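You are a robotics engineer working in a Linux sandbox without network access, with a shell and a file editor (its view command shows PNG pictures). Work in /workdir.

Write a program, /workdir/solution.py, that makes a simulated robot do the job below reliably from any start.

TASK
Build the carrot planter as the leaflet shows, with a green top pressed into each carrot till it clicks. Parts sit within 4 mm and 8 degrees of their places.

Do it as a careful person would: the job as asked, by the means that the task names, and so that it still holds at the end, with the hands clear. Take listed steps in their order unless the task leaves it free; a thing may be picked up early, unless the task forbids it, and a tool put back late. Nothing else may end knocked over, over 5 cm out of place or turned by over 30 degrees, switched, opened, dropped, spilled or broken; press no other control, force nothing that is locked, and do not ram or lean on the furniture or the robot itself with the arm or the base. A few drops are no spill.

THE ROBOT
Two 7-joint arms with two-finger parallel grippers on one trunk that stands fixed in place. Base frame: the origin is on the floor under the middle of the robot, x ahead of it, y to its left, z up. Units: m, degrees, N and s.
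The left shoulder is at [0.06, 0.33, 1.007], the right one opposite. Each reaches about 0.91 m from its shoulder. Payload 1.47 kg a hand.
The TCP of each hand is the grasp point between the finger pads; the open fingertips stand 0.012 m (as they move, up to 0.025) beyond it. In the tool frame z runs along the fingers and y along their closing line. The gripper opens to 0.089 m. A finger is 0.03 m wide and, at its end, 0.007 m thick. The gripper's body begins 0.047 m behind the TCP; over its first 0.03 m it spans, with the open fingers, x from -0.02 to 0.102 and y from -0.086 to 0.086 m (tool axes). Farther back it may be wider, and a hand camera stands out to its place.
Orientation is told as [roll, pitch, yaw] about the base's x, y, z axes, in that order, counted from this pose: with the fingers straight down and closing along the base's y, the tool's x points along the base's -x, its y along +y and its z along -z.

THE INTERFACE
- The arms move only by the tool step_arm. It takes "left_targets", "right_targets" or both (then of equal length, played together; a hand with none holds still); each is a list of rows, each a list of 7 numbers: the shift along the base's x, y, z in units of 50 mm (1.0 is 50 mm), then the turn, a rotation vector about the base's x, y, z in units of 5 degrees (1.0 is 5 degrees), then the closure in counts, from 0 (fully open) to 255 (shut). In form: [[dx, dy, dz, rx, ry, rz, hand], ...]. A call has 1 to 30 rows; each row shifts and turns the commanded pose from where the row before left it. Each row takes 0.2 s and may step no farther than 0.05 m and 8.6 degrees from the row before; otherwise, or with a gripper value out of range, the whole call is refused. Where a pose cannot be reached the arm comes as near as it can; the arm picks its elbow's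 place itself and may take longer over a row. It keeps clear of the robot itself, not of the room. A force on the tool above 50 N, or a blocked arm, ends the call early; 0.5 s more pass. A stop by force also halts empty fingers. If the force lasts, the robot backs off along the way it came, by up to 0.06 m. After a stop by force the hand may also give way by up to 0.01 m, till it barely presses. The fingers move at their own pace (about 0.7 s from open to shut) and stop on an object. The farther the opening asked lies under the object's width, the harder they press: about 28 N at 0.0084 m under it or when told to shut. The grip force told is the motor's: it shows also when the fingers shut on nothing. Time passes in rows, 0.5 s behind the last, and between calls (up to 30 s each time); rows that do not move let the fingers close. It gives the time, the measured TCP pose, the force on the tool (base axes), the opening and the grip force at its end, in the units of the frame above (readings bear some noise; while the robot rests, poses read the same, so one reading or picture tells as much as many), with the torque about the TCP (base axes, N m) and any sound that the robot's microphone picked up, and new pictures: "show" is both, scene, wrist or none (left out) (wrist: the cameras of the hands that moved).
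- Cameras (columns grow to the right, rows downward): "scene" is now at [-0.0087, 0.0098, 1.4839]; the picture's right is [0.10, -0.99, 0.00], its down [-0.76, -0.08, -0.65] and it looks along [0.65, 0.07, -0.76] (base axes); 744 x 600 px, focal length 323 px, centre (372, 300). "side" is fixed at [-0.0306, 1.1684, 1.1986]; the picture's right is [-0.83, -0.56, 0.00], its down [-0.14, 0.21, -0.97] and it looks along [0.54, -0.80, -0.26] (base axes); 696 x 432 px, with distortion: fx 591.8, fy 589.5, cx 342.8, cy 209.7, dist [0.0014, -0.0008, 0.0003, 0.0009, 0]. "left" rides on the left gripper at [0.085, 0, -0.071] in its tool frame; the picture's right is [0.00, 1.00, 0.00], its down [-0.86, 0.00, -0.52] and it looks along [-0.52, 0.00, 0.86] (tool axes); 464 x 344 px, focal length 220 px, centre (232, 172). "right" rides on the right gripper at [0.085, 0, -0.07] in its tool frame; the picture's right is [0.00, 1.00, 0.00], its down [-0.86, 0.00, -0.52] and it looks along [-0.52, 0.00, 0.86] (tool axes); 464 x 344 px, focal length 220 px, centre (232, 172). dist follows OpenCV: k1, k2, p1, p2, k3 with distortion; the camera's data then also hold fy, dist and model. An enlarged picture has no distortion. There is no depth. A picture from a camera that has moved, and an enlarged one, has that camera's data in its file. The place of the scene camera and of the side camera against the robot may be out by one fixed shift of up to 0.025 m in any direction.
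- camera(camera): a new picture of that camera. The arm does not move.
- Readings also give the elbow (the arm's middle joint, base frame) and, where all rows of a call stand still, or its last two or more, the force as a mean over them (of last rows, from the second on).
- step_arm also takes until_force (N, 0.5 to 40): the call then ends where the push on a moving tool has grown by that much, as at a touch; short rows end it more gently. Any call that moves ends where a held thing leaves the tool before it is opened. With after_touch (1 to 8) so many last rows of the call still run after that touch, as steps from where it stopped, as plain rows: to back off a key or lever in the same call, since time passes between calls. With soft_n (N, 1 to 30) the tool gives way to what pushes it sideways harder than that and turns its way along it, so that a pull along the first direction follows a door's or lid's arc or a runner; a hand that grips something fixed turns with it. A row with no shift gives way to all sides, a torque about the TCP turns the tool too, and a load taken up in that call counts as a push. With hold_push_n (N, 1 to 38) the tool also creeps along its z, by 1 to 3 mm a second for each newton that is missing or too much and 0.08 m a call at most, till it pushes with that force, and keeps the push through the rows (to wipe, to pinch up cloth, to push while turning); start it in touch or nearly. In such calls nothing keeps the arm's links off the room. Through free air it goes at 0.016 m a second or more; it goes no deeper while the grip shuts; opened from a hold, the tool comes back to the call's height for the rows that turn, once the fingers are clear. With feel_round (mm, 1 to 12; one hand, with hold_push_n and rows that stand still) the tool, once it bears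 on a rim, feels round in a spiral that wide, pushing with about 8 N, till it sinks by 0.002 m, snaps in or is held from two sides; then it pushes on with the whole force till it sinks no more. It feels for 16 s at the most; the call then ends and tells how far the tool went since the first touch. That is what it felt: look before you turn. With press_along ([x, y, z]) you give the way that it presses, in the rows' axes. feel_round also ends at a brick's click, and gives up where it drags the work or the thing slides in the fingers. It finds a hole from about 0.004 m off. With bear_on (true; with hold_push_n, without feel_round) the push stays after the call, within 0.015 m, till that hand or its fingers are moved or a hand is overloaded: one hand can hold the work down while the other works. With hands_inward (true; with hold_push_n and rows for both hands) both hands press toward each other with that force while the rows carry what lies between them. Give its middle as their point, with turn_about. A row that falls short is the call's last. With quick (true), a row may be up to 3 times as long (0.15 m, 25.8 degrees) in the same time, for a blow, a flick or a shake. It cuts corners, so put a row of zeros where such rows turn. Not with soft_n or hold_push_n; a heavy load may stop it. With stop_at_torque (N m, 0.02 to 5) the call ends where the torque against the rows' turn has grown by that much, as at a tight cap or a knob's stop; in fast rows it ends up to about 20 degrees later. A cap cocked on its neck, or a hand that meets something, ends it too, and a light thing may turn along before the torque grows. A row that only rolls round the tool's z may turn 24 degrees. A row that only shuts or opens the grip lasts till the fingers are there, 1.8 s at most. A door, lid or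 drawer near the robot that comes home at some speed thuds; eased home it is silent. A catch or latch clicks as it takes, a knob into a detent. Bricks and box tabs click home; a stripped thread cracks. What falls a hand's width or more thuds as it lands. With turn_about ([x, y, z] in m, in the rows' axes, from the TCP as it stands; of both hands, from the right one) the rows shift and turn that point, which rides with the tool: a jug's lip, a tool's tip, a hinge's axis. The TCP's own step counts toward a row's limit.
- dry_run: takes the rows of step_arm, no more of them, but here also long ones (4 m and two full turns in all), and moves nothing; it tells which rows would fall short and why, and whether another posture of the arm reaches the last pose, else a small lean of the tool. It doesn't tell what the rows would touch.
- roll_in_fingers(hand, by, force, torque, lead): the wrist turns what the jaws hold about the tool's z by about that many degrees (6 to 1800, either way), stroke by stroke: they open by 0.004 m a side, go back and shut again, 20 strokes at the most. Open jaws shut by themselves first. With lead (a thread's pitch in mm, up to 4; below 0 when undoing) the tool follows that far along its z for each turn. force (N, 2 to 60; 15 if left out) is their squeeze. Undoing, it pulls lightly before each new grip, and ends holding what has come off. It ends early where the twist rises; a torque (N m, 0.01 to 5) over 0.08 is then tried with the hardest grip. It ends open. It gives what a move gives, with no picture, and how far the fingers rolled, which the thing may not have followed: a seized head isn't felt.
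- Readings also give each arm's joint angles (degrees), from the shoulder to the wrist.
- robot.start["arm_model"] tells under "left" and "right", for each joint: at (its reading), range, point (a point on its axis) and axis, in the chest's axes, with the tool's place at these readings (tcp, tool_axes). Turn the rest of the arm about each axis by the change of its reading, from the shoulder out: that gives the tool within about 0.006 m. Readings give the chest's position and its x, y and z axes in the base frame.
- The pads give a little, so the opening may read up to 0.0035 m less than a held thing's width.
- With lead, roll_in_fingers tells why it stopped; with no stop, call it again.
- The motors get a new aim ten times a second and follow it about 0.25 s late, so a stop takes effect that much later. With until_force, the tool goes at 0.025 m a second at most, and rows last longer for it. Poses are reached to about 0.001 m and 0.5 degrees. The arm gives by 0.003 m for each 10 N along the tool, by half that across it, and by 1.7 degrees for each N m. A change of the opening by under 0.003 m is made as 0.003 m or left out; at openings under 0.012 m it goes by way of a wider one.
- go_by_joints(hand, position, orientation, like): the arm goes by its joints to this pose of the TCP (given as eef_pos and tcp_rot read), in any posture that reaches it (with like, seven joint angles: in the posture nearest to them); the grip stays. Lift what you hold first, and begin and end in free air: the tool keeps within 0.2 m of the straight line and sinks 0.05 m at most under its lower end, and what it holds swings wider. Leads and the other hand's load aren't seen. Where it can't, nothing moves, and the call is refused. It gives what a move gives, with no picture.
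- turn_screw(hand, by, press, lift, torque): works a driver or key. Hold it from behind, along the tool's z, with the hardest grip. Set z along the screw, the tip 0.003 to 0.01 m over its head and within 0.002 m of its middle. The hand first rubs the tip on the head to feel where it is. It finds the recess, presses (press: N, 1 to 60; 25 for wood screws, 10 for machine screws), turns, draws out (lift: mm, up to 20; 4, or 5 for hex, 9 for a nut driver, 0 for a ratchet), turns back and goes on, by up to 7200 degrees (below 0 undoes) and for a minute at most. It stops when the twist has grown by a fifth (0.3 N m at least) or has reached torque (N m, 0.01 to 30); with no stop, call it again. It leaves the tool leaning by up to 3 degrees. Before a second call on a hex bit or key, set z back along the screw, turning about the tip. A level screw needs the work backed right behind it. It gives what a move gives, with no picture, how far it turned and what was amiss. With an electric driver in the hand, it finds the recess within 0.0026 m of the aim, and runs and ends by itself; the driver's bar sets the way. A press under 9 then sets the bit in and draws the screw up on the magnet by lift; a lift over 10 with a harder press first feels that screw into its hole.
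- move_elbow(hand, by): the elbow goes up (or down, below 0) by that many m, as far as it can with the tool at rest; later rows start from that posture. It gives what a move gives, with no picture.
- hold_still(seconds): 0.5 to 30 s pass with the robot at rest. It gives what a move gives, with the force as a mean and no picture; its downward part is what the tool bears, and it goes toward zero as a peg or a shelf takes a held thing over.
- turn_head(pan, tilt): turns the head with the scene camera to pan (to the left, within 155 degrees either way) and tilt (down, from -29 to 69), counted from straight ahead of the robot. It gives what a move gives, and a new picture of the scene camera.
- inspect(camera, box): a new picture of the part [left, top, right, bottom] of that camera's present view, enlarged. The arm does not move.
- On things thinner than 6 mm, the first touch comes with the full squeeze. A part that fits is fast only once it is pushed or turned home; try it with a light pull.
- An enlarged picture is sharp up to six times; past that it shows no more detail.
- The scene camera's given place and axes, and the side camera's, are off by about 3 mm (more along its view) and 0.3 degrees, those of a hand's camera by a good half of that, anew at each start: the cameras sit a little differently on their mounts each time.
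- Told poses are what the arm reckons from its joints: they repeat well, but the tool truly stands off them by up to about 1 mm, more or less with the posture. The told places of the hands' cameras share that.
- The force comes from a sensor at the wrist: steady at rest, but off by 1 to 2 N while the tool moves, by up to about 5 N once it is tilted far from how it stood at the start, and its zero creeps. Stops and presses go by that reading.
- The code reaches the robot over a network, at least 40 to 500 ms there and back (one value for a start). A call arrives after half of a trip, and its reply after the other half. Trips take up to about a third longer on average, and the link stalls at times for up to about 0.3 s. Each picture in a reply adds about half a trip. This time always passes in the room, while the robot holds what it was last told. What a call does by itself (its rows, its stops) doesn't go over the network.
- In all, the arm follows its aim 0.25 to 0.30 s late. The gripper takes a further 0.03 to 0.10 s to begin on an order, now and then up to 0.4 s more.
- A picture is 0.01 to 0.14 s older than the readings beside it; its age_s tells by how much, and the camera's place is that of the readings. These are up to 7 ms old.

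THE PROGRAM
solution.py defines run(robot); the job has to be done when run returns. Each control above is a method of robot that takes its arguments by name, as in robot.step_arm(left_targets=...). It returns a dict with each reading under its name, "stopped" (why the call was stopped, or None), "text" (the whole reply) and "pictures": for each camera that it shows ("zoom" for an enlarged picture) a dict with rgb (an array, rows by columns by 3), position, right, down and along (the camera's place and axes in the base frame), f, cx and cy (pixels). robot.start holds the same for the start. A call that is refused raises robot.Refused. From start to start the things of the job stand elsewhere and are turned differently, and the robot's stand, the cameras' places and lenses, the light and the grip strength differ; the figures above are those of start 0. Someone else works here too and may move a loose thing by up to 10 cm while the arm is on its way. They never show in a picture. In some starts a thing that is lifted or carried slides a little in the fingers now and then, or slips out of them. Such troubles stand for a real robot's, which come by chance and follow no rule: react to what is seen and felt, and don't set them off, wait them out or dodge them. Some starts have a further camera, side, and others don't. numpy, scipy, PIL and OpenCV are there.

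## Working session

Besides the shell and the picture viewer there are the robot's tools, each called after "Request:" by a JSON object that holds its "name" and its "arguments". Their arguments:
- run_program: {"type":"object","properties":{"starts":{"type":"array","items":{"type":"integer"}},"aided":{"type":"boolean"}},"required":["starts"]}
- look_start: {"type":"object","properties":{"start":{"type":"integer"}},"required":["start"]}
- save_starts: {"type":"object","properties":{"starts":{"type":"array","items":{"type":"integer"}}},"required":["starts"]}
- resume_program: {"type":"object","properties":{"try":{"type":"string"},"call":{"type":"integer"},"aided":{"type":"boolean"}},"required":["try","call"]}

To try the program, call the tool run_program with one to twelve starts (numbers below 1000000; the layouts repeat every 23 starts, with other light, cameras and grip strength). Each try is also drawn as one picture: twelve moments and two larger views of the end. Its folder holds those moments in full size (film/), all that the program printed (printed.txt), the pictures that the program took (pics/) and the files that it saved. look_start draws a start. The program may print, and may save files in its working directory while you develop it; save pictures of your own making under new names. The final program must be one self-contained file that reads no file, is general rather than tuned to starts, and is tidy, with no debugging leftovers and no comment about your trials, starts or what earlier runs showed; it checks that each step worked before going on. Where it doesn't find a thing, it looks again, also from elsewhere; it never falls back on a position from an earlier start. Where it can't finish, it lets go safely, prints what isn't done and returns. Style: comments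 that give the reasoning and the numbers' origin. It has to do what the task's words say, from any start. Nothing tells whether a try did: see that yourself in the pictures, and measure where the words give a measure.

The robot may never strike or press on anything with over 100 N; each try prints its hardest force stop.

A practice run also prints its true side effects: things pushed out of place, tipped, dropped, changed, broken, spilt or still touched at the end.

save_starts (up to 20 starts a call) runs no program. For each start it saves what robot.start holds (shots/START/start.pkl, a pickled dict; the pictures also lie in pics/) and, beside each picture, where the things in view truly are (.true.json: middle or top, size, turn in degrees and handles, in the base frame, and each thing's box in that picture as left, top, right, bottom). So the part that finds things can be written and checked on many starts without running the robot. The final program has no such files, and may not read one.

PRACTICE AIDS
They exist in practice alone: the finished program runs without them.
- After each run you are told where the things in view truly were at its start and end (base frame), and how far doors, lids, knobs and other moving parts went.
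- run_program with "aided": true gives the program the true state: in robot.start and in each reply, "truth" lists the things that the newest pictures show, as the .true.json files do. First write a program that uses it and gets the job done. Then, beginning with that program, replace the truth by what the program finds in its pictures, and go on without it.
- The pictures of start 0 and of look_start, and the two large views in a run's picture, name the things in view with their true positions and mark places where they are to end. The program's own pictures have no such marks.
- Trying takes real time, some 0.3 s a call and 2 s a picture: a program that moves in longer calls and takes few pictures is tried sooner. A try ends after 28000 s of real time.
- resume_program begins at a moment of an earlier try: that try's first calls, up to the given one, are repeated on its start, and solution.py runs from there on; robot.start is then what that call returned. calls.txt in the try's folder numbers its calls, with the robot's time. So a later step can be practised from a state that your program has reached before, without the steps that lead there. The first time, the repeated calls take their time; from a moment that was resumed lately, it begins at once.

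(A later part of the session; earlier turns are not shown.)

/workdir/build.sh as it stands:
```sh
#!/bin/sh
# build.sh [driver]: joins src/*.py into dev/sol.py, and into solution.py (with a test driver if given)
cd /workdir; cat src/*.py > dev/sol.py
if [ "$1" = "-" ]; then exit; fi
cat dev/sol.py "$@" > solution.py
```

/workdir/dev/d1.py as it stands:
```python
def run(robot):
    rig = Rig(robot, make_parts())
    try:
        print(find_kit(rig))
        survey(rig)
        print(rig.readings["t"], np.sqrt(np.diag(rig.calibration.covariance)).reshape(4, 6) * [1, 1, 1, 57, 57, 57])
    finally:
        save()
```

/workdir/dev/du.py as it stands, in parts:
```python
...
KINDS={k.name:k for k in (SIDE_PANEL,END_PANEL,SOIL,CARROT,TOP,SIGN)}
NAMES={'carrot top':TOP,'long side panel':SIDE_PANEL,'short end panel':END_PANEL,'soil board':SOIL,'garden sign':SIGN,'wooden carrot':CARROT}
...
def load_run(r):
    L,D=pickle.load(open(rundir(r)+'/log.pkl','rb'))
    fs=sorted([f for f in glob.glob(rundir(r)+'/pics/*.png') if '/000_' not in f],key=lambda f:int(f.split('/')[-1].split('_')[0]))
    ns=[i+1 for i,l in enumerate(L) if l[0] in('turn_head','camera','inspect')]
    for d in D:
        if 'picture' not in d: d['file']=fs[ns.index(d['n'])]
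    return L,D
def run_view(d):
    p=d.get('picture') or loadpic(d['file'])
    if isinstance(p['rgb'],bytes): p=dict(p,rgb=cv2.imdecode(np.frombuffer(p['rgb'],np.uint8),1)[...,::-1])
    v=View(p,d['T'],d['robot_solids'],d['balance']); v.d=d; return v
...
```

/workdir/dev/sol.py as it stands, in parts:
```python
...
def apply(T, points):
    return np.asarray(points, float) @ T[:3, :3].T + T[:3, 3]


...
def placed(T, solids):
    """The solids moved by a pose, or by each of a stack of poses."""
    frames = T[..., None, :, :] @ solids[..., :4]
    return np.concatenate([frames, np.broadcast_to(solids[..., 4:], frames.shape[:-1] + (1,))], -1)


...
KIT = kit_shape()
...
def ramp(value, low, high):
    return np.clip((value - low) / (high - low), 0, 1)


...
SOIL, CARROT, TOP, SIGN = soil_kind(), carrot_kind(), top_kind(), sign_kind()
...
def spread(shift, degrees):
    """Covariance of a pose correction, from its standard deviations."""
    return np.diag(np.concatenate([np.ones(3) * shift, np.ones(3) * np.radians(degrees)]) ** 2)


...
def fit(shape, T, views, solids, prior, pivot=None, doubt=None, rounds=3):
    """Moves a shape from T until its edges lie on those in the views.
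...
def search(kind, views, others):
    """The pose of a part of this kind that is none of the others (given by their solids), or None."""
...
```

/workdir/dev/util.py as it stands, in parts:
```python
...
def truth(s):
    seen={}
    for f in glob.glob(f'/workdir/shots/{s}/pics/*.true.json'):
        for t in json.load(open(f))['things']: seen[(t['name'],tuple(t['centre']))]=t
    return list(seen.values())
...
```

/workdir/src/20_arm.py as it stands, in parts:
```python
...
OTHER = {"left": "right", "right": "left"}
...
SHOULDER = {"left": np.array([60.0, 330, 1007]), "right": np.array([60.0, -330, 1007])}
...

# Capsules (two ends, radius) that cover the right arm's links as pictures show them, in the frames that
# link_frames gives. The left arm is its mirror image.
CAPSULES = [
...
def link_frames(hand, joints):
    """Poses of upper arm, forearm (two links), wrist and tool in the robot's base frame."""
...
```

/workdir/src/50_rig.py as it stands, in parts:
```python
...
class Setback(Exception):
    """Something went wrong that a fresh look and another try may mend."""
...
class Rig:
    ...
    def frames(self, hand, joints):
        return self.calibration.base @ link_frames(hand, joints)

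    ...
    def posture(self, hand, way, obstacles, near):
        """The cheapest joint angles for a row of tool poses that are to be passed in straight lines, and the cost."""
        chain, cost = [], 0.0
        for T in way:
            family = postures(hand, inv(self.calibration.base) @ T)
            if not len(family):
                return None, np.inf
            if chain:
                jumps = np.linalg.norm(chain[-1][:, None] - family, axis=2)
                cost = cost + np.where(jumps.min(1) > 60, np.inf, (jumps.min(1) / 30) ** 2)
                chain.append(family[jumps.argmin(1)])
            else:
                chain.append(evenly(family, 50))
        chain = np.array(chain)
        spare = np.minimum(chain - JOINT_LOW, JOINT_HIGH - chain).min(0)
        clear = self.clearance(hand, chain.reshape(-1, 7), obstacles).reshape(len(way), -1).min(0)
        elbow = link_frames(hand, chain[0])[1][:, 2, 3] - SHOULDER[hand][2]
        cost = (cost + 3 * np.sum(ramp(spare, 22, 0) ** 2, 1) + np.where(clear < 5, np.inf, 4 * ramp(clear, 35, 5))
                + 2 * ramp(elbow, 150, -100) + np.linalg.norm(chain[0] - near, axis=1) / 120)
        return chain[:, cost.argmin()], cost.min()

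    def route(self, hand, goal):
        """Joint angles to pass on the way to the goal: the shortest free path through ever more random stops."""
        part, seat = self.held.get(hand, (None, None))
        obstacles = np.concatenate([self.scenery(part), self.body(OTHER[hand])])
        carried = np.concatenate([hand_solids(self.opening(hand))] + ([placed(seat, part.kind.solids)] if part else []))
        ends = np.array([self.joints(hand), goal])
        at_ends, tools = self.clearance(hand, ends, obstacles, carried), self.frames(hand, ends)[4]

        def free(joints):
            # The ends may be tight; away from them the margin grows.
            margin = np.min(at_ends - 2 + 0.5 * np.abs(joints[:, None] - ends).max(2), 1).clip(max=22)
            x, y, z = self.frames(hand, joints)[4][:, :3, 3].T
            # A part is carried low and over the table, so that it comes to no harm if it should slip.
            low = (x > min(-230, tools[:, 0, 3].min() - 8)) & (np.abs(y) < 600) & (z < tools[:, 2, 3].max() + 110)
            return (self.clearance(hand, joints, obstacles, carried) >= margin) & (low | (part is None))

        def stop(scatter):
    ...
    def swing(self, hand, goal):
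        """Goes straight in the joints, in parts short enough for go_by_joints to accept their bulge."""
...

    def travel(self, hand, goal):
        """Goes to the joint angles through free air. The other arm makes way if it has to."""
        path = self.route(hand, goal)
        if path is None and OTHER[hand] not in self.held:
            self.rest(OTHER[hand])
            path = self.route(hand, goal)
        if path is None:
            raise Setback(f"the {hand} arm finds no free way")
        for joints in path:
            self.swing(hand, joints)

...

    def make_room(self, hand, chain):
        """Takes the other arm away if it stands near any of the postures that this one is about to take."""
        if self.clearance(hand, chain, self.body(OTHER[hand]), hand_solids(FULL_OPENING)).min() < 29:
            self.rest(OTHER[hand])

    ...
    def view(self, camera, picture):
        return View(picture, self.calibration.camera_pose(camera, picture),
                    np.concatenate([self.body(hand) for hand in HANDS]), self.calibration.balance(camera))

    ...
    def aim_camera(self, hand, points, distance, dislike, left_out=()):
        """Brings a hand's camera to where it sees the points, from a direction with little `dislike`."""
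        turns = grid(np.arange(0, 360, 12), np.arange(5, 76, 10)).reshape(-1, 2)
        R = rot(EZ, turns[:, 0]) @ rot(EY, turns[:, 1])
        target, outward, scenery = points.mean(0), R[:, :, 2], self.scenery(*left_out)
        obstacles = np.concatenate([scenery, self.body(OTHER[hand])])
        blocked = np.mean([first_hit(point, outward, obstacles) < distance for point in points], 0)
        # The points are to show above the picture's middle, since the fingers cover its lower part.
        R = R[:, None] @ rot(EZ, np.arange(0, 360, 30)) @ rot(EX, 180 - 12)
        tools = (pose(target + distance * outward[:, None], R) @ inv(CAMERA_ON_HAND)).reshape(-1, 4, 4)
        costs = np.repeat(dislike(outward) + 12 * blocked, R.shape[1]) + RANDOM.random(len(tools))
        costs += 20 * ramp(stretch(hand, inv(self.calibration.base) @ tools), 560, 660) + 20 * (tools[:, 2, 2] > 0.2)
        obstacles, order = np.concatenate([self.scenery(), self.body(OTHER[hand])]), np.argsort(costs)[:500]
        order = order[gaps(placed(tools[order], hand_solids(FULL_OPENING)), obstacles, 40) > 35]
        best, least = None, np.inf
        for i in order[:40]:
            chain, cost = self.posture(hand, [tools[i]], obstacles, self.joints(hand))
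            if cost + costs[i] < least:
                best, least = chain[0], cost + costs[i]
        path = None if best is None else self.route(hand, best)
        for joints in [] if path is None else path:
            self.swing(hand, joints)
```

View /workdir/pics/m1.png

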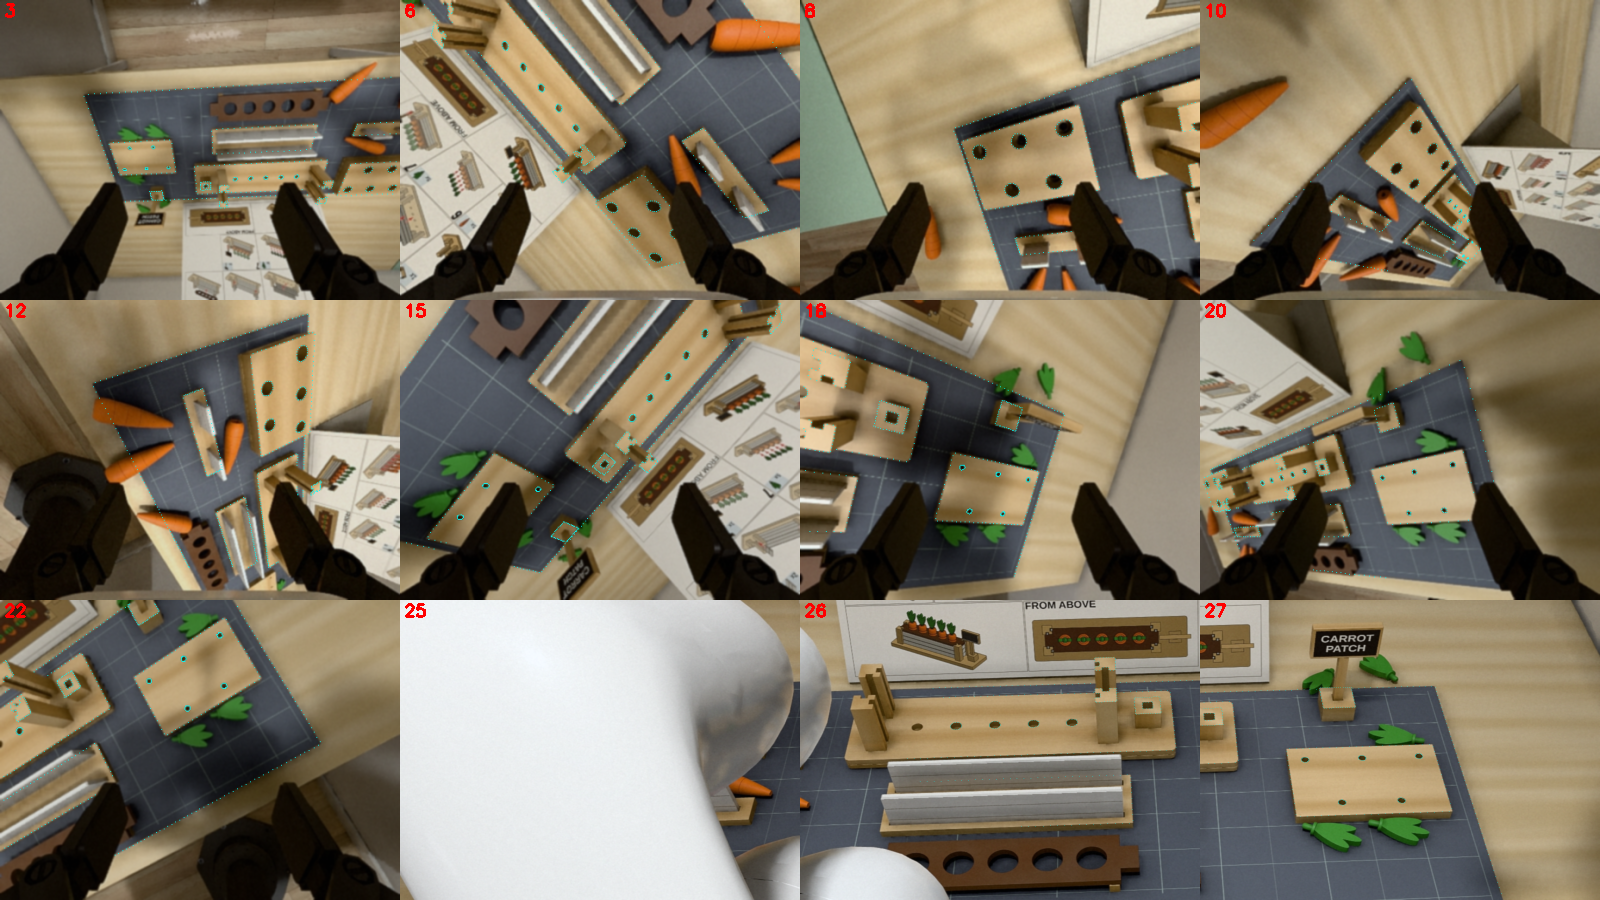

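```bash
cd /workdir && python - <<'E'
s=open('src/50_rig.py').read()
a=s.index('    def travel(');b=s.index('    def make_room')
s=s[:a]+'''    def follow(self, hand, goal):
        """Goes to the joint angles through free air, if there is a way."""
        path = self.route(hand, goal) if np.abs(goal - self.joints(hand)).max() > 0.3 else []
        for joints in [] if path is None else path:
            self.swing(hand, joints)
        return path is not None

    def travel(self, hand, goal):
        """The same, with the other arm making way if it has to."""
        if not (self.follow(hand, goal) or self.rest(OTHER[hand]) and self.follow(hand, goal)):
            raise Setback(f"the {hand} arm finds no free way")

    def rest(self, hand):
        """Folds an arm up over its shoulder, out of the other's way and of the scene camera's view."""
        if np.abs(self.joints(hand)[:6] - REST).max() < 8:
            return True
        rolls = sorted((-90, 0, 90), key=lambda roll: abs(roll - self.joints(hand)[6]))
        return any(self.follow(hand, np.append(REST, roll)) for roll in rolls)

'''+s[b:]
s=s.replace('''        path = None if best is None else self.route(hand, best)
        for joints in [] if path is None else path:
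            self.swing(hand, joints)
''','''        return best is not None and self.follow(hand, best)
''')
s=s.replace('''        elbow = link_frames(hand, chain[0])[1][:, 2, 3] - SHOULDER[hand][2]
''','''        # A high elbow stays off the table, and one on its own side out of the scene camera's view.
        _, outward, up = ((link_frames(hand, chain[0])[1][:, :3, 3] - SHOULDER[hand]) * np.sign(SHOULDER[hand])).T
''').replace('''+ 2 * ramp(elbow, 150, -100) + np.linalg''','''+ 2 * ramp(up, 150, -100) + 2 * ramp(outward, -50, -220) + np.linalg''')
s=s.replace('''        def free(joints):
''','''        if at_ends[1] < 1:
            return None

        def free(joints):
''').replace('''self.frames(hand, ends)[4]

        if''','''self.frames(hand, ends)[4]
        if''')
open('src/50_rig.py','w').write(s)
s=open('src/20_arm.py').read()
s=s.replace('''
# Capsules (two''','''REST = np.array([0.0, -40, 0, 95, 0, 100])

# Capsules (two''')
open('src/20_arm.py','w').write(s)
E
./build.sh dev/drv_common.py dev/d1.py
```

```text
(no output)
```

Request:
{"name": "run_program", "arguments": {"starts": [69,47,72,96,5,52,7,31,33,57,12], "aided": true}}

```text
start 69: the program ran to its end; ended at 37 s after 26 calls; force stops 0; side effects: none; picture: runs/008_start69/film.png
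truly, at the start (base frame, m): long side panel middle [0.595, 0.117, 0.775], turned -90.0 degrees; short end panel middle [0.557, 0.367, 0.775], turned -90.0 degrees; long side panel middle [0.549, 0.117, 0.775], turned -90.0 degrees; short end panel middle [0.557, 0.447, 0.775], turned -90.0 degrees; soil board middle [0.485, 0.117, 0.764], turned -90.0 degrees; wooden carrot middle [0.702, 0.521, 0.76], turned -88.0 degrees; wooden carrot middle [0.844, 0.441, 0.752], turned -107.0 degrees; wooden carrot middle [0.476, 0.391, 0.76], turned 122.0 degrees; wooden carrot middle [0.477, 0.339, 0.76], turned 127.0 degrees; wooden carrot middle [0.587, 0.283, 0.76], turned 45.0 degrees; garden sign middle [0.731, -0.173, 0.811], turned -90.0 degrees; carrot top middle [0.767, -0.125, 0.753], turned 151.0 degrees; carrot top middle [0.687, -0.188, 0.754], turned -114.0 degrees; carrot top middle [0.758, -0.241, 0.754], turned -156.0 degrees; carrot top middle [0.537, -0.127, 0.754], turned -34.0 degrees; carrot top middle [0.535, -0.257, 0.754], turned -139.0 degrees
truly, at the end (base frame, m): long side panel middle [0.595, 0.117, 0.775], turned -90.0 degrees; short end panel middle [0.557, 0.367, 0.775], turned -90.0 degrees; long side panel middle [0.549, 0.117, 0.775], turned -90.0 degrees; short end panel middle [0.557, 0.447, 0.775], turned -90.0 degrees; soil board middle [0.485, 0.117, 0.764], turned -90.0 degrees; wooden carrot middle [0.702, 0.521, 0.76], turned -88.0 degrees; wooden carrot middle [0.844, 0.441, 0.752], turned -107.0 degrees; wooden carrot middle [0.476, 0.391, 0.76], turned 122.0 degrees; wooden carrot middle [0.477, 0.339, 0.76], turned 127.0 degrees; wooden carrot middle [0.587, 0.283, 0.76], turned 45.0 degrees; garden sign middle [0.731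, -0.173, 0.811], turned -90.0 degrees; carrot top middle [0.767, -0.125, 0.753], turned 151.0 degrees; carrot top middle [0.687, -0.188, 0.754], turned -114.0 degrees; carrot top middle [0.758, -0.241, 0.754], turned -156.0 degrees; carrot top middle [0.537, -0.127, 0.754], turned -34.0 degrees; carrot top middle [0.535, -0.257, 0.754], turned -139.0 degrees
True
36.4 [[0.31 0.25 0.77 0.02 0.03 0.06]
 [1.19 0.98 0.84 0.05 0.07 0.05]
 [0.52 0.62 0.76 0.08 0.07 0.07]
 [0.45 0.55 0.74 0.06 0.06 0.07]]
calls 26 real in calls 21 cpu 4

start 47: the program ran to its end; ended at 39 s after 25 calls; force stops 0; side effects: none; picture: runs/008_start47/film.png
truly, at the start (base frame, m): long side panel middle [0.593, -0.004, 0.775], turned -89.0 degrees; short end panel middle [0.55, 0.245, 0.775], turned -89.0 degrees; long side panel middle [0.547, -0.005, 0.775], turned -89.0 degrees; short end panel middle [0.549, 0.325, 0.775], turned -89.0 degrees; soil board middle [0.483, -0.006, 0.764], turned -89.0 degrees; wooden carrot middle [0.866, 0.388, 0.752], turned -27.0 degrees; wooden carrot middle [0.496, 0.389, 0.76], turned 127.0 degrees; wooden carrot middle [0.585, 0.362, 0.76], turned -2.0 degrees; wooden carrot middle [0.497, 0.183, 0.76], turned -73.0 degrees; wooden carrot middle [0.8, 0.213, 0.752], turned -21.0 degrees; garden sign middle [0.736, -0.291, 0.811], turned -89.0 degrees; carrot top middle [0.684, -0.349, 0.754], turned 25.0 degrees; carrot top middle [0.782, -0.261, 0.75], turned -36.0 degrees; carrot top middle [0.79, -0.32, 0.75], turned -86.0 degrees; carrot top middle [0.702, -0.303, 0.754], turned -27.0 degrees; carrot top middle [0.54, -0.311, 0.754], turned -177.0 degrees
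truly, at the end (base frame, m): long side panel middle [0.593, -0.004, 0.775], turned -89.0 degrees; short end panel middle [0.55, 0.245, 0.775], turned -89.0 degrees; long side panel middle [0.547, -0.005, 0.775], turned -89.0 degrees; short end panel middle [0.549, 0.325, 0.775], turned -89.0 degrees; soil board middle [0.483, -0.006, 0.764], turned -89.0 degrees; wooden carrot middle [0.866, 0.388, 0.752], turned -27.0 degrees; wooden carrot middle [0.496, 0.389, 0.76], turned 127.0 degrees; wooden carrot middle [0.585, 0.362, 0.76], turned -2.0 degrees; wooden carrot middle [0.497, 0.183, 0.76], turned -73.0 degrees; wooden carrot middle [0.8, 0.213, 0.752], turned -21.0 degrees; garden sign middle [0.736, -0.291, 0.811], turned -89.0 degrees; carrot top middle [0.684, -0.349, 0.754], turned 25.0 degrees; carrot top middle [0.782, -0.261, 0.75], turned -36.0 degrees; carrot top middle [0.79, -0.32, 0.75], turned -86.0 degrees; carrot top middle [0.702, -0.303, 0.754], turned -27.0 degrees; carrot top middle [0.54, -0.311, 0.754], turned -177.0 degrees
True
37.2 [[0.31 0.27 0.63 0.02 0.03 0.04]
 [1.1  0.91 0.74 0.05 0.06 0.04]
 [0.4  0.49 0.65 0.06 0.06 0.06]
 [0.44 0.56 0.65 0.08 0.06 0.06]]
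calls 25 real in calls 23 cpu 4

start 72: the program ran to its end; ended at 47 s after 26 calls; force stops 0; side effects: none; picture: runs/008_start72/film.png
truly, at the start (base frame, m): long side panel middle [0.514, 0.038, 0.775], turned -96.0 degrees; short end panel middle [0.501, 0.291, 0.775], turned -96.0 degrees; long side panel middle [0.468, 0.043, 0.775], turned -96.0 degrees; short end panel middle [0.509, 0.37, 0.775], turned -96.0 degrees; soil board middle [0.404, 0.049, 0.764], turned -96.0 degrees; wooden carrot middle [0.537, 0.229, 0.76], turned 6.0 degrees; wooden carrot middle [0.438, 0.412, 0.76], turned -151.0 degrees; wooden carrot middle [0.47, 0.352, 0.76], turned -28.0 degrees; wooden carrot middle [0.57, 0.273, 0.798], turned -85.0 degrees; wooden carrot middle [0.684, 0.545, 0.752], turned -67.0 degrees; garden sign middle [0.621, -0.264, 0.811], turned -96.0 degrees; carrot top middle [0.427, -0.232, 0.754], turned 161.0 degrees; carrot top middle [0.562, -0.327, 0.754], turned 151.0 degrees; carrot top middle [0.652, -0.345, 0.752], turned -33.0 degrees; carrot top middle [0.577, -0.258, 0.754], turned -40.0 degrees; carrot top middle [0.675, -0.225, 0.749], turned 168.0 degrees
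truly, at the end (base frame, m): long side panel middle [0.514, 0.038, 0.775], turned -96.0 degrees; short end panel middle [0.501, 0.291, 0.775], turned -96.0 degrees; long side panel middle [0.468, 0.043, 0.775], turned -96.0 degrees; short end panel middle [0.509, 0.37, 0.775], turned -96.0 degrees; soil board middle [0.404, 0.049, 0.764], turned -96.0 degrees; wooden carrot middle [0.537, 0.229, 0.76], turned 6.0 degrees; wooden carrot middle [0.438, 0.412, 0.76], turned -151.0 degrees; wooden carrot middle [0.47, 0.352, 0.76], turned -28.0 degrees; wooden carrot middle [0.57, 0.273, 0.798], turned -85.0 degrees; wooden carrot middle [0.684, 0.545, 0.752], turned -67.0 degrees; garden sign middle [0.621, -0.264, 0.811], turned -96.0 degrees; carrot top middle [0.427, -0.232, 0.754], turned 161.0 degrees; carrot top middle [0.562, -0.327, 0.754], turned 151.0 degrees; carrot top middle [0.652, -0.345, 0.752], turned -33.0 degrees; carrot top middle [0.577, -0.258, 0.754], turned -40.0 degrees; carrot top middle [0.675, -0.225, 0.749], turned 168.0 degrees
True
43.7 [[0.29 0.25 0.64 0.02 0.03 0.04]
 [0.96 0.89 0.7  0.05 0.06 0.04]
 [0.41 0.53 0.66 0.07 0.06 0.06]
 [0.35 0.5  0.64 0.06 0.05 0.06]]
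calls 26 real in calls 25 cpu 4

start 96: the program ran to its end; ended at 35 s after 29 calls; force stops 0; side effects: none; picture: runs/008_start96/film.png
truly, at the start (base frame, m): long side panel middle [0.603, 0.065, 0.775], turned -95.0 degrees; short end panel middle [0.589, 0.317, 0.775], turned -95.0 degrees; long side panel middle [0.557, 0.069, 0.775], turned -95.0 degrees; short end panel middle [0.596, 0.397, 0.775], turned -95.0 degrees; soil board middle [0.494, 0.075, 0.764], turned -95.0 degrees; wooden carrot middle [0.743, 0.566, 0.752], turned -50.0 degrees; wooden carrot middle [0.502, 0.405, 0.76], turned -81.0 degrees; wooden carrot middle [0.657, 0.436, 0.76], turned -8.0 degrees; wooden carrot middle [0.472, 0.288, 0.76], turned 38.0 degrees; wooden carrot middle [0.796, 0.291, 0.76], turned 176.0 degrees; garden sign middle [0.712, -0.237, 0.811], turned -95.0 degrees; carrot top middle [0.671, -0.215, 0.754], turned 19.0 degrees; carrot top middle [0.653, -0.31, 0.754], turned 130.0 degrees; carrot top middle [0.694, -0.304, 0.754], turned 140.0 degrees; carrot top middle [0.755, -0.254, 0.75], turned -27.0 degrees; carrot top middle [0.503, -0.264, 0.754], turned -103.0 degrees
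truly, at the end (base frame, m): long side panel middle [0.603, 0.065, 0.775], turned -95.0 degrees; short end panel middle [0.589, 0.317, 0.775], turned -95.0 degrees; long side panel middle [0.557, 0.069, 0.775], turned -95.0 degrees; short end panel middle [0.596, 0.397, 0.775], turned -95.0 degrees; soil board middle [0.494, 0.075, 0.764], turned -95.0 degrees; wooden carrot middle [0.743, 0.566, 0.752], turned -50.0 degrees; wooden carrot middle [0.502, 0.405, 0.76], turned -81.0 degrees; wooden carrot middle [0.657, 0.436, 0.76], turned -8.0 degrees; wooden carrot middle [0.472, 0.288, 0.76], turned 38.0 degrees; wooden carrot middle [0.796, 0.291, 0.76], turned 176.0 degrees; garden sign middle [0.712, -0.237, 0.811], turned -95.0 degrees; carrot top middle [0.671, -0.215, 0.754], turned 19.0 degrees; carrot top middle [0.653, -0.31, 0.754], turned 130.0 degrees; carrot top middle [0.694, -0.304, 0.754], turned 140.0 degrees; carrot top middle [0.755, -0.254, 0.75], turned -27.0 degrees; carrot top middle [0.503, -0.264, 0.754], turned -103.0 degrees
True
35.0 [[0.3  0.25 0.69 0.02 0.03 0.04]
 [1.07 0.91 0.77 0.05 0.06 0.05]
 [0.4  0.52 0.69 0.07 0.06 0.06]
 [0.41 0.59 0.68 0.08 0.06 0.06]]
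calls 29 real in calls 21 cpu 4

start 5: the program ran to its end; ended at 40 s after 27 calls; force stops 0; side effects: none; picture: runs/008_start5/film.png
truly, at the start (base frame, m): long side panel middle [0.563, 0.07, 0.775], turned -95.0 degrees; short end panel middle [0.551, 0.322, 0.775], turned -95.0 degrees; long side panel middle [0.517, 0.074, 0.775], turned -95.0 degrees; short end panel middle [0.556, 0.415, 0.78], turned -95.0 degrees; soil board middle [0.454, 0.079, 0.764], turned -95.0 degrees; wooden carrot middle [0.519, 0.354, 0.766], turned -71.0 degrees; wooden carrot middle [0.643, 0.488, 0.757], turned 167.0 degrees; wooden carrot middle [0.614, 0.348, 0.76], turned -18.0 degrees; wooden carrot middle [0.829, 0.357, 0.752], turned 130.0 degrees; wooden carrot middle [0.458, 0.347, 0.76], turned -72.0 degrees; garden sign middle [0.674, -0.231, 0.811], turned -95.0 degrees; carrot top middle [0.62, -0.316, 0.754], turned 120.0 degrees; carrot top middle [0.717, -0.205, 0.752], turned -100.0 degrees; carrot top middle [0.629, -0.181, 0.754], turned -18.0 degrees; carrot top middle [0.628, -0.236, 0.754], turned -25.0 degrees; carrot top middle [0.718, -0.296, 0.751], turned 33.0 degrees
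truly, at the end (base frame, m): long side panel middle [0.563, 0.07, 0.775], turned -95.0 degrees; short end panel middle [0.551, 0.322, 0.775], turned -95.0 degrees; long side panel middle [0.517, 0.074, 0.775], turned -95.0 degrees; short end panel middle [0.556, 0.415, 0.78], turned -95.0 degrees; soil board middle [0.454, 0.079, 0.764], turned -95.0 degrees; wooden carrot middle [0.519, 0.354, 0.766], turned -71.0 degrees; wooden carrot middle [0.643, 0.488, 0.757], turned 167.0 degrees; wooden carrot middle [0.614, 0.348, 0.76], turned -18.0 degrees; wooden carrot middle [0.829, 0.357, 0.752], turned 130.0 degrees; wooden carrot middle [0.458, 0.347, 0.76], turned -72.0 degrees; garden sign middle [0.674, -0.231, 0.811], turned -95.0 degrees; carrot top middle [0.62, -0.316, 0.754], turned 120.0 degrees; carrot top middle [0.717, -0.205, 0.752], turned -100.0 degrees; carrot top middle [0.629, -0.181, 0.754], turned -18.0 degrees; carrot top middle [0.628, -0.236, 0.754], turned -25.0 degrees; carrot top middle [0.718, -0.296, 0.751], turned 33.0 degrees
True
38.6 [[0.29 0.25 0.69 0.02 0.03 0.04]
 [1.   0.93 0.74 0.05 0.06 0.04]
 [0.37 0.53 0.69 0.07 0.05 0.06]
 [0.4  0.54 0.67 0.07 0.06 0.06]]
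calls 27 real in calls 22 cpu 4

start 52: the program ran to its end; ended at 31 s after 26 calls; force stops 0; side effects: none; picture: runs/008_start52/film.png
truly, at the start (base frame, m): long side panel middle [0.509, 0.0, 0.775], turned -83.0 degrees; short end panel middle [0.441, 0.243, 0.775], turned -83.0 degrees; long side panel middle [0.464, -0.006, 0.775], turned -83.0 degrees; short end panel middle [0.432, 0.322, 0.775], turned -83.0 degrees; soil board middle [0.4, -0.014, 0.764], turned -83.0 degrees; wooden carrot middle [0.364, 0.359, 0.76], turned -64.0 degrees; wooden carrot middle [0.536, 0.523, 0.752], turned 53.0 degrees; wooden carrot middle [0.491, 0.245, 0.76], turned 34.0 degrees; wooden carrot middle [0.417, 0.168, 0.76], turned -149.0 degrees; wooden carrot middle [0.368, 0.161, 0.76], turned -127.0 degrees; garden sign middle [0.681, -0.272, 0.811], turned -83.0 degrees; carrot top middle [0.642, -0.288, 0.754], turned -9.0 degrees; carrot top middle [0.645, -0.235, 0.754], turned -65.0 degrees; carrot top middle [0.734, -0.218, 0.748], turned 59.0 degrees; carrot top middle [0.525, -0.276, 0.78], turned -83.0 degrees; carrot top middle [0.705, -0.345, 0.754], turned 45.0 degrees
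truly, at the end (base frame, m): long side panel middle [0.509, 0.0, 0.775], turned -83.0 degrees; short end panel middle [0.441, 0.243, 0.775], turned -83.0 degrees; long side panel middle [0.464, -0.006, 0.775], turned -83.0 degrees; short end panel middle [0.432, 0.322, 0.775], turned -83.0 degrees; soil board middle [0.4, -0.014, 0.764], turned -83.0 degrees; wooden carrot middle [0.364, 0.359, 0.76], turned -64.0 degrees; wooden carrot middle [0.536, 0.523, 0.752], turned 53.0 degrees; wooden carrot middle [0.491, 0.245, 0.76], turned 34.0 degrees; wooden carrot middle [0.417, 0.168, 0.76], turned -149.0 degrees; wooden carrot middle [0.368, 0.161, 0.76], turned -127.0 degrees; garden sign middle [0.681, -0.272, 0.811], turned -83.0 degrees; carrot top middle [0.642, -0.288, 0.754], turned -9.0 degrees; carrot top middle [0.645, -0.235, 0.754], turned -65.0 degrees; carrot top middle [0.734, -0.218, 0.748], turned 59.0 degrees; carrot top middle [0.525, -0.276, 0.78], turned -83.0 degrees; carrot top middle [0.705, -0.345, 0.754], turned 45.0 degrees
True
30.8 [[0.27 0.24 0.64 0.02 0.03 0.04]
 [0.89 0.84 0.69 0.05 0.05 0.04]
 [0.35 0.48 0.64 0.06 0.05 0.06]
 [0.35 0.5  0.64 0.07 0.05 0.05]]
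calls 26 real in calls 19 cpu 4

start 7: the program ran to its end; ended at 36 s after 26 calls; force stops 0; side effects: none; picture: runs/008_start7/film.png
truly, at the start (base frame, m): long side panel middle [0.536, 0.027, 0.775], turned -90.0 degrees; short end panel middle [0.497, 0.277, 0.775], turned -90.0 degrees; long side panel middle [0.49, 0.027, 0.775], turned -90.0 degrees; short end panel middle [0.497, 0.357, 0.775], turned -90.0 degrees; soil board middle [0.426, 0.027, 0.764], turned -90.0 degrees; wooden carrot middle [0.691, 0.461, 0.752], turned 67.0 degrees; wooden carrot middle [0.541, 0.331, 0.76], turned 18.0 degrees; wooden carrot middle [0.801, 0.311, 0.752], turned -51.0 degrees; wooden carrot middle [0.408, 0.26, 0.76], turned -12.0 degrees; wooden carrot middle [0.529, 0.452, 0.757], turned -10.0 degrees; garden sign middle [0.673, -0.263, 0.811], turned -90.0 degrees; carrot top middle [0.624, -0.215, 0.754], turned -154.0 degrees; carrot top middle [0.63, -0.261, 0.754], turned 51.0 degrees; carrot top middle [0.75, -0.266, 0.746], turned 105.0 degrees; carrot top middle [0.709, -0.324, 0.754], turned -4.0 degrees; carrot top middle [0.481, -0.265, 0.754], turned 180.0 degrees
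truly, at the end (base frame, m): long side panel middle [0.536, 0.027, 0.775], turned -90.0 degrees; short end panel middle [0.497, 0.277, 0.775], turned -90.0 degrees; long side panel middle [0.49, 0.027, 0.775], turned -90.0 degrees; short end panel middle [0.497, 0.357, 0.775], turned -90.0 degrees; soil board middle [0.426, 0.027, 0.764], turned -90.0 degrees; wooden carrot middle [0.691, 0.461, 0.752], turned 67.0 degrees; wooden carrot middle [0.541, 0.331, 0.76], turned 18.0 degrees; wooden carrot middle [0.801, 0.311, 0.752], turned -51.0 degrees; wooden carrot middle [0.408, 0.26, 0.76], turned -12.0 degrees; wooden carrot middle [0.529, 0.452, 0.757], turned -10.0 degrees; garden sign middle [0.673, -0.263, 0.811], turned -90.0 degrees; carrot top middle [0.624, -0.215, 0.754], turned -154.0 degrees; carrot top middle [0.63, -0.261, 0.754], turned 51.0 degrees; carrot top middle [0.75, -0.266, 0.746], turned 105.0 degrees; carrot top middle [0.709, -0.324, 0.754], turned -4.0 degrees; carrot top middle [0.481, -0.265, 0.754], turned 180.0 degrees
True
34.4 [[0.3  0.26 0.64 0.02 0.03 0.04]
 [1.06 0.95 0.73 0.06 0.06 0.05]
 [0.41 0.5  0.67 0.07 0.06 0.06]
 [0.37 0.53 0.65 0.07 0.06 0.06]]
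calls 26 real in calls 21 cpu 4

start 31: the program ran to its end; ended at 32 s after 25 calls; force stops 0; side effects: none; picture: runs/008_start31/film.png
truly, at the start (base frame, m): long side panel middle [0.493, -0.079, 0.775], turned -96.0 degrees; short end panel middle [0.48, 0.173, 0.775], turned -96.0 degrees; long side panel middle [0.447, -0.075, 0.775], turned -96.0 degrees; short end panel middle [0.487, 0.253, 0.775], turned -96.0 degrees; soil board middle [0.384, -0.069, 0.764], turned -96.0 degrees; wooden carrot middle [0.392, 0.136, 0.76], turned -156.0 degrees; wooden carrot middle [0.528, 0.195, 0.76], turned 156.0 degrees; wooden carrot middle [0.73, 0.277, 0.754], turned 132.0 degrees; wooden carrot middle [0.726, 0.22, 0.754], turned -49.0 degrees; wooden carrot middle [0.445, 0.222, 0.76], turned -23.0 degrees; garden sign middle [0.601, -0.381, 0.811], turned -96.0 degrees; carrot top middle [0.407, -0.348, 0.754], turned -49.0 degrees; carrot top middle [0.652, -0.466, 0.746], turned -13.0 degrees; carrot top middle [0.634, -0.422, 0.752], turned 78.0 degrees; carrot top middle [0.565, -0.343, 0.754], turned -71.0 degrees; carrot top middle [0.551, -0.462, 0.754], turned 120.0 degrees
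truly, at the end (base frame, m): long side panel middle [0.493, -0.079, 0.775], turned -96.0 degrees; short end panel middle [0.48, 0.173, 0.775], turned -96.0 degrees; long side panel middle [0.447, -0.075, 0.775], turned -96.0 degrees; short end panel middle [0.487, 0.253, 0.775], turned -96.0 degrees; soil board middle [0.384, -0.069, 0.764], turned -96.0 degrees; wooden carrot middle [0.392, 0.136, 0.76], turned -156.0 degrees; wooden carrot middle [0.528, 0.195, 0.76], turned 156.0 degrees; wooden carrot middle [0.73, 0.277, 0.754], turned 132.0 degrees; wooden carrot middle [0.726, 0.22, 0.754], turned -49.0 degrees; wooden carrot middle [0.445, 0.222, 0.76], turned -23.0 degrees; garden sign middle [0.601, -0.381, 0.811], turned -96.0 degrees; carrot top middle [0.407, -0.348, 0.754], turned -49.0 degrees; carrot top middle [0.652, -0.466, 0.746], turned -13.0 degrees; carrot top middle [0.634, -0.422, 0.752], turned 78.0 degrees; carrot top middle [0.565, -0.343, 0.754], turned -71.0 degrees; carrot top middle [0.551, -0.462, 0.754], turned 120.0 degrees
True
30.8 [[0.31 0.27 0.62 0.02 0.03 0.05]
 [0.95 0.91 0.69 0.05 0.06 0.05]
 [0.5  0.48 0.66 0.07 0.06 0.06]
 [0.4  0.51 0.62 0.07 0.06 0.06]]
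calls 25 real in calls 19 cpu 4

start 33: the program ran to its end; ended at 35 s after 26 calls; force stops 0; side effects: none; picture: runs/008_start33/film.png
truly, at the start (base frame, m): long side panel middle [0.505, 0.073, 0.775], turned -88.0 degrees; short end panel middle [0.46, 0.322, 0.775], turned -88.0 degrees; long side panel middle [0.459, 0.072, 0.775], turned -88.0 degrees; short end panel middle [0.458, 0.402, 0.775], turned -88.0 degrees; soil board middle [0.395, 0.07, 0.764], turned -88.0 degrees; wooden carrot middle [0.381, 0.345, 0.76], turned 120.0 degrees; wooden carrot middle [0.394, 0.461, 0.76], turned -153.0 degrees; wooden carrot middle [0.508, 0.39, 0.76], turned -178.0 degrees; wooden carrot middle [0.459, 0.585, 0.752], turned -63.0 degrees; wooden carrot middle [0.423, 0.289, 0.76], turned 28.0 degrees; garden sign middle [0.651, -0.212, 0.811], turned -88.0 degrees; carrot top middle [0.617, -0.166, 0.754], turned -5.0 degrees; carrot top middle [0.699, -0.278, 0.749], turned -11.0 degrees; carrot top middle [0.453, -0.202, 0.754], turned -153.0 degrees; carrot top middle [0.607, -0.232, 0.754], turned -32.0 degrees; carrot top middle [0.7, -0.176, 0.749], turned 170.0 degrees
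truly, at the end (base frame, m): long side panel middle [0.505, 0.073, 0.775], turned -88.0 degrees; short end panel middle [0.46, 0.322, 0.775], turned -88.0 degrees; long side panel middle [0.459, 0.072, 0.775], turned -88.0 degrees; short end panel middle [0.458, 0.402, 0.775], turned -88.0 degrees; soil board middle [0.395, 0.07, 0.764], turned -88.0 degrees; wooden carrot middle [0.381, 0.345, 0.76], turned 120.0 degrees; wooden carrot middle [0.394, 0.461, 0.76], turned -153.0 degrees; wooden carrot middle [0.508, 0.39, 0.76], turned -178.0 degrees; wooden carrot middle [0.459, 0.585, 0.752], turned -63.0 degrees; wooden carrot middle [0.423, 0.289, 0.76], turned 28.0 degrees; garden sign middle [0.651, -0.212, 0.811], turned -88.0 degrees; carrot top middle [0.617, -0.166, 0.754], turned -5.0 degrees; carrot top middle [0.699, -0.278, 0.749], turned -11.0 degrees; carrot top middle [0.453, -0.202, 0.754], turned -153.0 degrees; carrot top middle [0.607, -0.232, 0.754], turned -32.0 degrees; carrot top middle [0.7, -0.176, 0.749], turned 170.0 degrees
True
34.4 [[0.3  0.26 0.64 0.02 0.03 0.04]
 [0.98 0.94 0.72 0.06 0.06 0.04]
 [0.39 0.48 0.66 0.06 0.06 0.06]
 [0.37 0.54 0.65 0.07 0.06 0.06]]
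calls 26 real in calls 21 cpu 4

start 57: the program ran to its end; ended at 33 s after 26 calls; force stops 0; side effects: none; picture: runs/008_start57/film.png
truly, at the start (base frame, m): long side panel middle [0.509, 0.065, 0.775], turned -94.0 degrees; short end panel middle [0.487, 0.317, 0.775], turned -94.0 degrees; long side panel middle [0.463, 0.068, 0.775], turned -94.0 degrees; short end panel middle [0.492, 0.397, 0.775], turned -94.0 degrees; soil board middle [0.399, 0.072, 0.764], turned -94.0 degrees; wooden carrot middle [0.433, 0.334, 0.76], turned -139.0 degrees; wooden carrot middle [0.539, 0.396, 0.76], turned 18.0 degrees; wooden carrot middle [0.513, 0.234, 0.762], turned -171.0 degrees; wooden carrot middle [0.459, 0.452, 0.76], turned -36.0 degrees; wooden carrot middle [0.743, 0.454, 0.752], turned -145.0 degrees; garden sign middle [0.628, -0.233, 0.811], turned -94.0 degrees; carrot top middle [0.677, -0.239, 0.749], turned -4.0 degrees; carrot top middle [0.698, -0.195, 0.746], turned 113.0 degrees; carrot top middle [0.437, -0.236, 0.754], turned -12.0 degrees; carrot top middle [0.696, -0.283, 0.746], turned 70.0 degrees; carrot top middle [0.427, -0.304, 0.754], turned -130.0 degrees
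truly, at the end (base frame, m): long side panel middle [0.509, 0.065, 0.775], turned -94.0 degrees; short end panel middle [0.487, 0.317, 0.775], turned -94.0 degrees; long side panel middle [0.463, 0.068, 0.775], turned -94.0 degrees; short end panel middle [0.492, 0.397, 0.775], turned -94.0 degrees; soil board middle [0.399, 0.072, 0.764], turned -94.0 degrees; wooden carrot middle [0.433, 0.334, 0.76], turned -139.0 degrees; wooden carrot middle [0.539, 0.396, 0.76], turned 18.0 degrees; wooden carrot middle [0.513, 0.234, 0.762], turned -171.0 degrees; wooden carrot middle [0.459, 0.452, 0.76], turned -36.0 degrees; wooden carrot middle [0.743, 0.454, 0.752], turned -145.0 degrees; garden sign middle [0.628, -0.233, 0.811], turned -94.0 degrees; carrot top middle [0.677, -0.239, 0.749], turned -4.0 degrees; carrot top middle [0.698, -0.195, 0.746], turned 113.0 degrees; carrot top middle [0.437, -0.236, 0.754], turned -12.0 degrees; carrot top middle [0.696, -0.283, 0.746], turned 70.0 degrees; carrot top middle [0.427, -0.304, 0.754], turned -130.0 degrees
True
32.1 [[0.31 0.24 0.68 0.02 0.03 0.05]
 [1.05 1.   0.75 0.06 0.06 0.05]
 [0.37 0.49 0.68 0.07 0.06 0.06]
 [0.41 0.61 0.67 0.08 0.06 0.06]]
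calls 26 real in calls 20 cpu 4

start 12: the program ran to its end; ended at 41 s after 25 calls; force stops 0; side effects: none; picture: runs/008_start12/film.png
truly, at the start (base frame, m): long side panel middle [0.502, -0.098, 0.775], turned -94.0 degrees; short end panel middle [0.481, 0.154, 0.775], turned -94.0 degrees; long side panel middle [0.456, -0.095, 0.775], turned -94.0 degrees; short end panel middle [0.486, 0.234, 0.775], turned -94.0 degrees; soil board middle [0.392, -0.091, 0.764], turned -94.0 degrees; wooden carrot middle [0.433, 0.277, 0.763], turned -113.0 degrees; wooden carrot middle [0.528, 0.3, 0.76], turned 18.0 degrees; wooden carrot middle [0.545, 0.097, 0.76], turned -70.0 degrees; wooden carrot middle [0.385, 0.1, 0.76], turned -100.0 degrees; wooden carrot middle [0.622, 0.367, 0.752], turned 125.0 degrees; garden sign middle [0.619, -0.397, 0.811], turned -94.0 degrees; carrot top middle [0.421, -0.419, 0.754], turned 160.0 degrees; carrot top middle [0.674, -0.436, 0.746], turned 24.0 degrees; carrot top middle [0.588, -0.461, 0.754], turned -7.0 degrees; carrot top middle [0.579, -0.402, 0.754], turned 155.0 degrees; carrot top middle [0.462, -0.431, 0.78], turned -94.0 degrees
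truly, at the end (base frame, m): long side panel middle [0.502, -0.098, 0.775], turned -94.0 degrees; short end panel middle [0.481, 0.154, 0.775], turned -94.0 degrees; long side panel middle [0.456, -0.095, 0.775], turned -94.0 degrees; short end panel middle [0.486, 0.234, 0.775], turned -94.0 degrees; soil board middle [0.392, -0.091, 0.764], turned -94.0 degrees; wooden carrot middle [0.433, 0.277, 0.763], turned -113.0 degrees; wooden carrot middle [0.528, 0.3, 0.76], turned 18.0 degrees; wooden carrot middle [0.545, 0.097, 0.76], turned -70.0 degrees; wooden carrot middle [0.385, 0.1, 0.76], turned -100.0 degrees; wooden carrot middle [0.622, 0.367, 0.752], turned 125.0 degrees; garden sign middle [0.619, -0.397, 0.811], turned -94.0 degrees; carrot top middle [0.421, -0.419, 0.754], turned 160.0 degrees; carrot top middle [0.674, -0.436, 0.746], turned 24.0 degrees; carrot top middle [0.588, -0.461, 0.754], turned -7.0 degrees; carrot top middle [0.579, -0.402, 0.754], turned 155.0 degrees; carrot top middle [0.462, -0.431, 0.78], turned -94.0 degrees
True
39.0 [[0.28 0.25 0.64 0.02 0.03 0.04]
 [0.91 0.9  0.71 0.05 0.06 0.04]
 [0.45 0.5  0.66 0.08 0.06 0.06]
 [0.33 0.47 0.63 0.07 0.05 0.06]]
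calls 25 real in calls 23 cpu 4
```

```bash
cd /workdir/dev
cat > c8.py <<'E'
from du import *
out={}
for r in sorted(glob.glob('/workdir/runs/00[78]_*')):
    r=r.split('/')[-1]
    L,D=load_run(r); V=[run_view(d) for d in D][2:]; B=D[-1]['base']
    s=int(r.split('start')[1])%23; th=truth(s); parts=[];o=f'{r} L{s} '
    err=lambda kind,T:min(np.linalg.norm(apply(B,np.array(t['centre'])*1000)-apply(T,kind.middle)) for t in th if NAMES[t['name']] is kind)
    home=[(KINDS[n],T) for n,T in D[0]['parts'] if T is not None]
    for kind,T0 in home:
        T,_,sh=fit(kind,T0,V,np.concatenate([KIT.solids]+[placed(T,k.solids) for k,T in home if T is not T0]),spread(3,3),doubt=spread(1,1))
        parts.append((kind.name,T));o+=f' {err(kind,T):.1f}/{sh:.2f}'
    for kind in (CARROT,TOP):
        o+=' |'
        for i in range(5):
            T=search(kind,V,[placed(T,KINDS[n].solids) for n,T in parts])
            if T is None: o+=' NONE';break
            parts.append((kind.name,T));o+=f' {err(kind,T):.1f}'
    print(o,flush=True); out[s]=(B,parts)
    pickle.dump(out,open('layouts.pkl','wb'))
E
OMP_NUM_THREADS=1 nohup python c8.py > c8.log 2>&1 &
```

```text
(no output)
```

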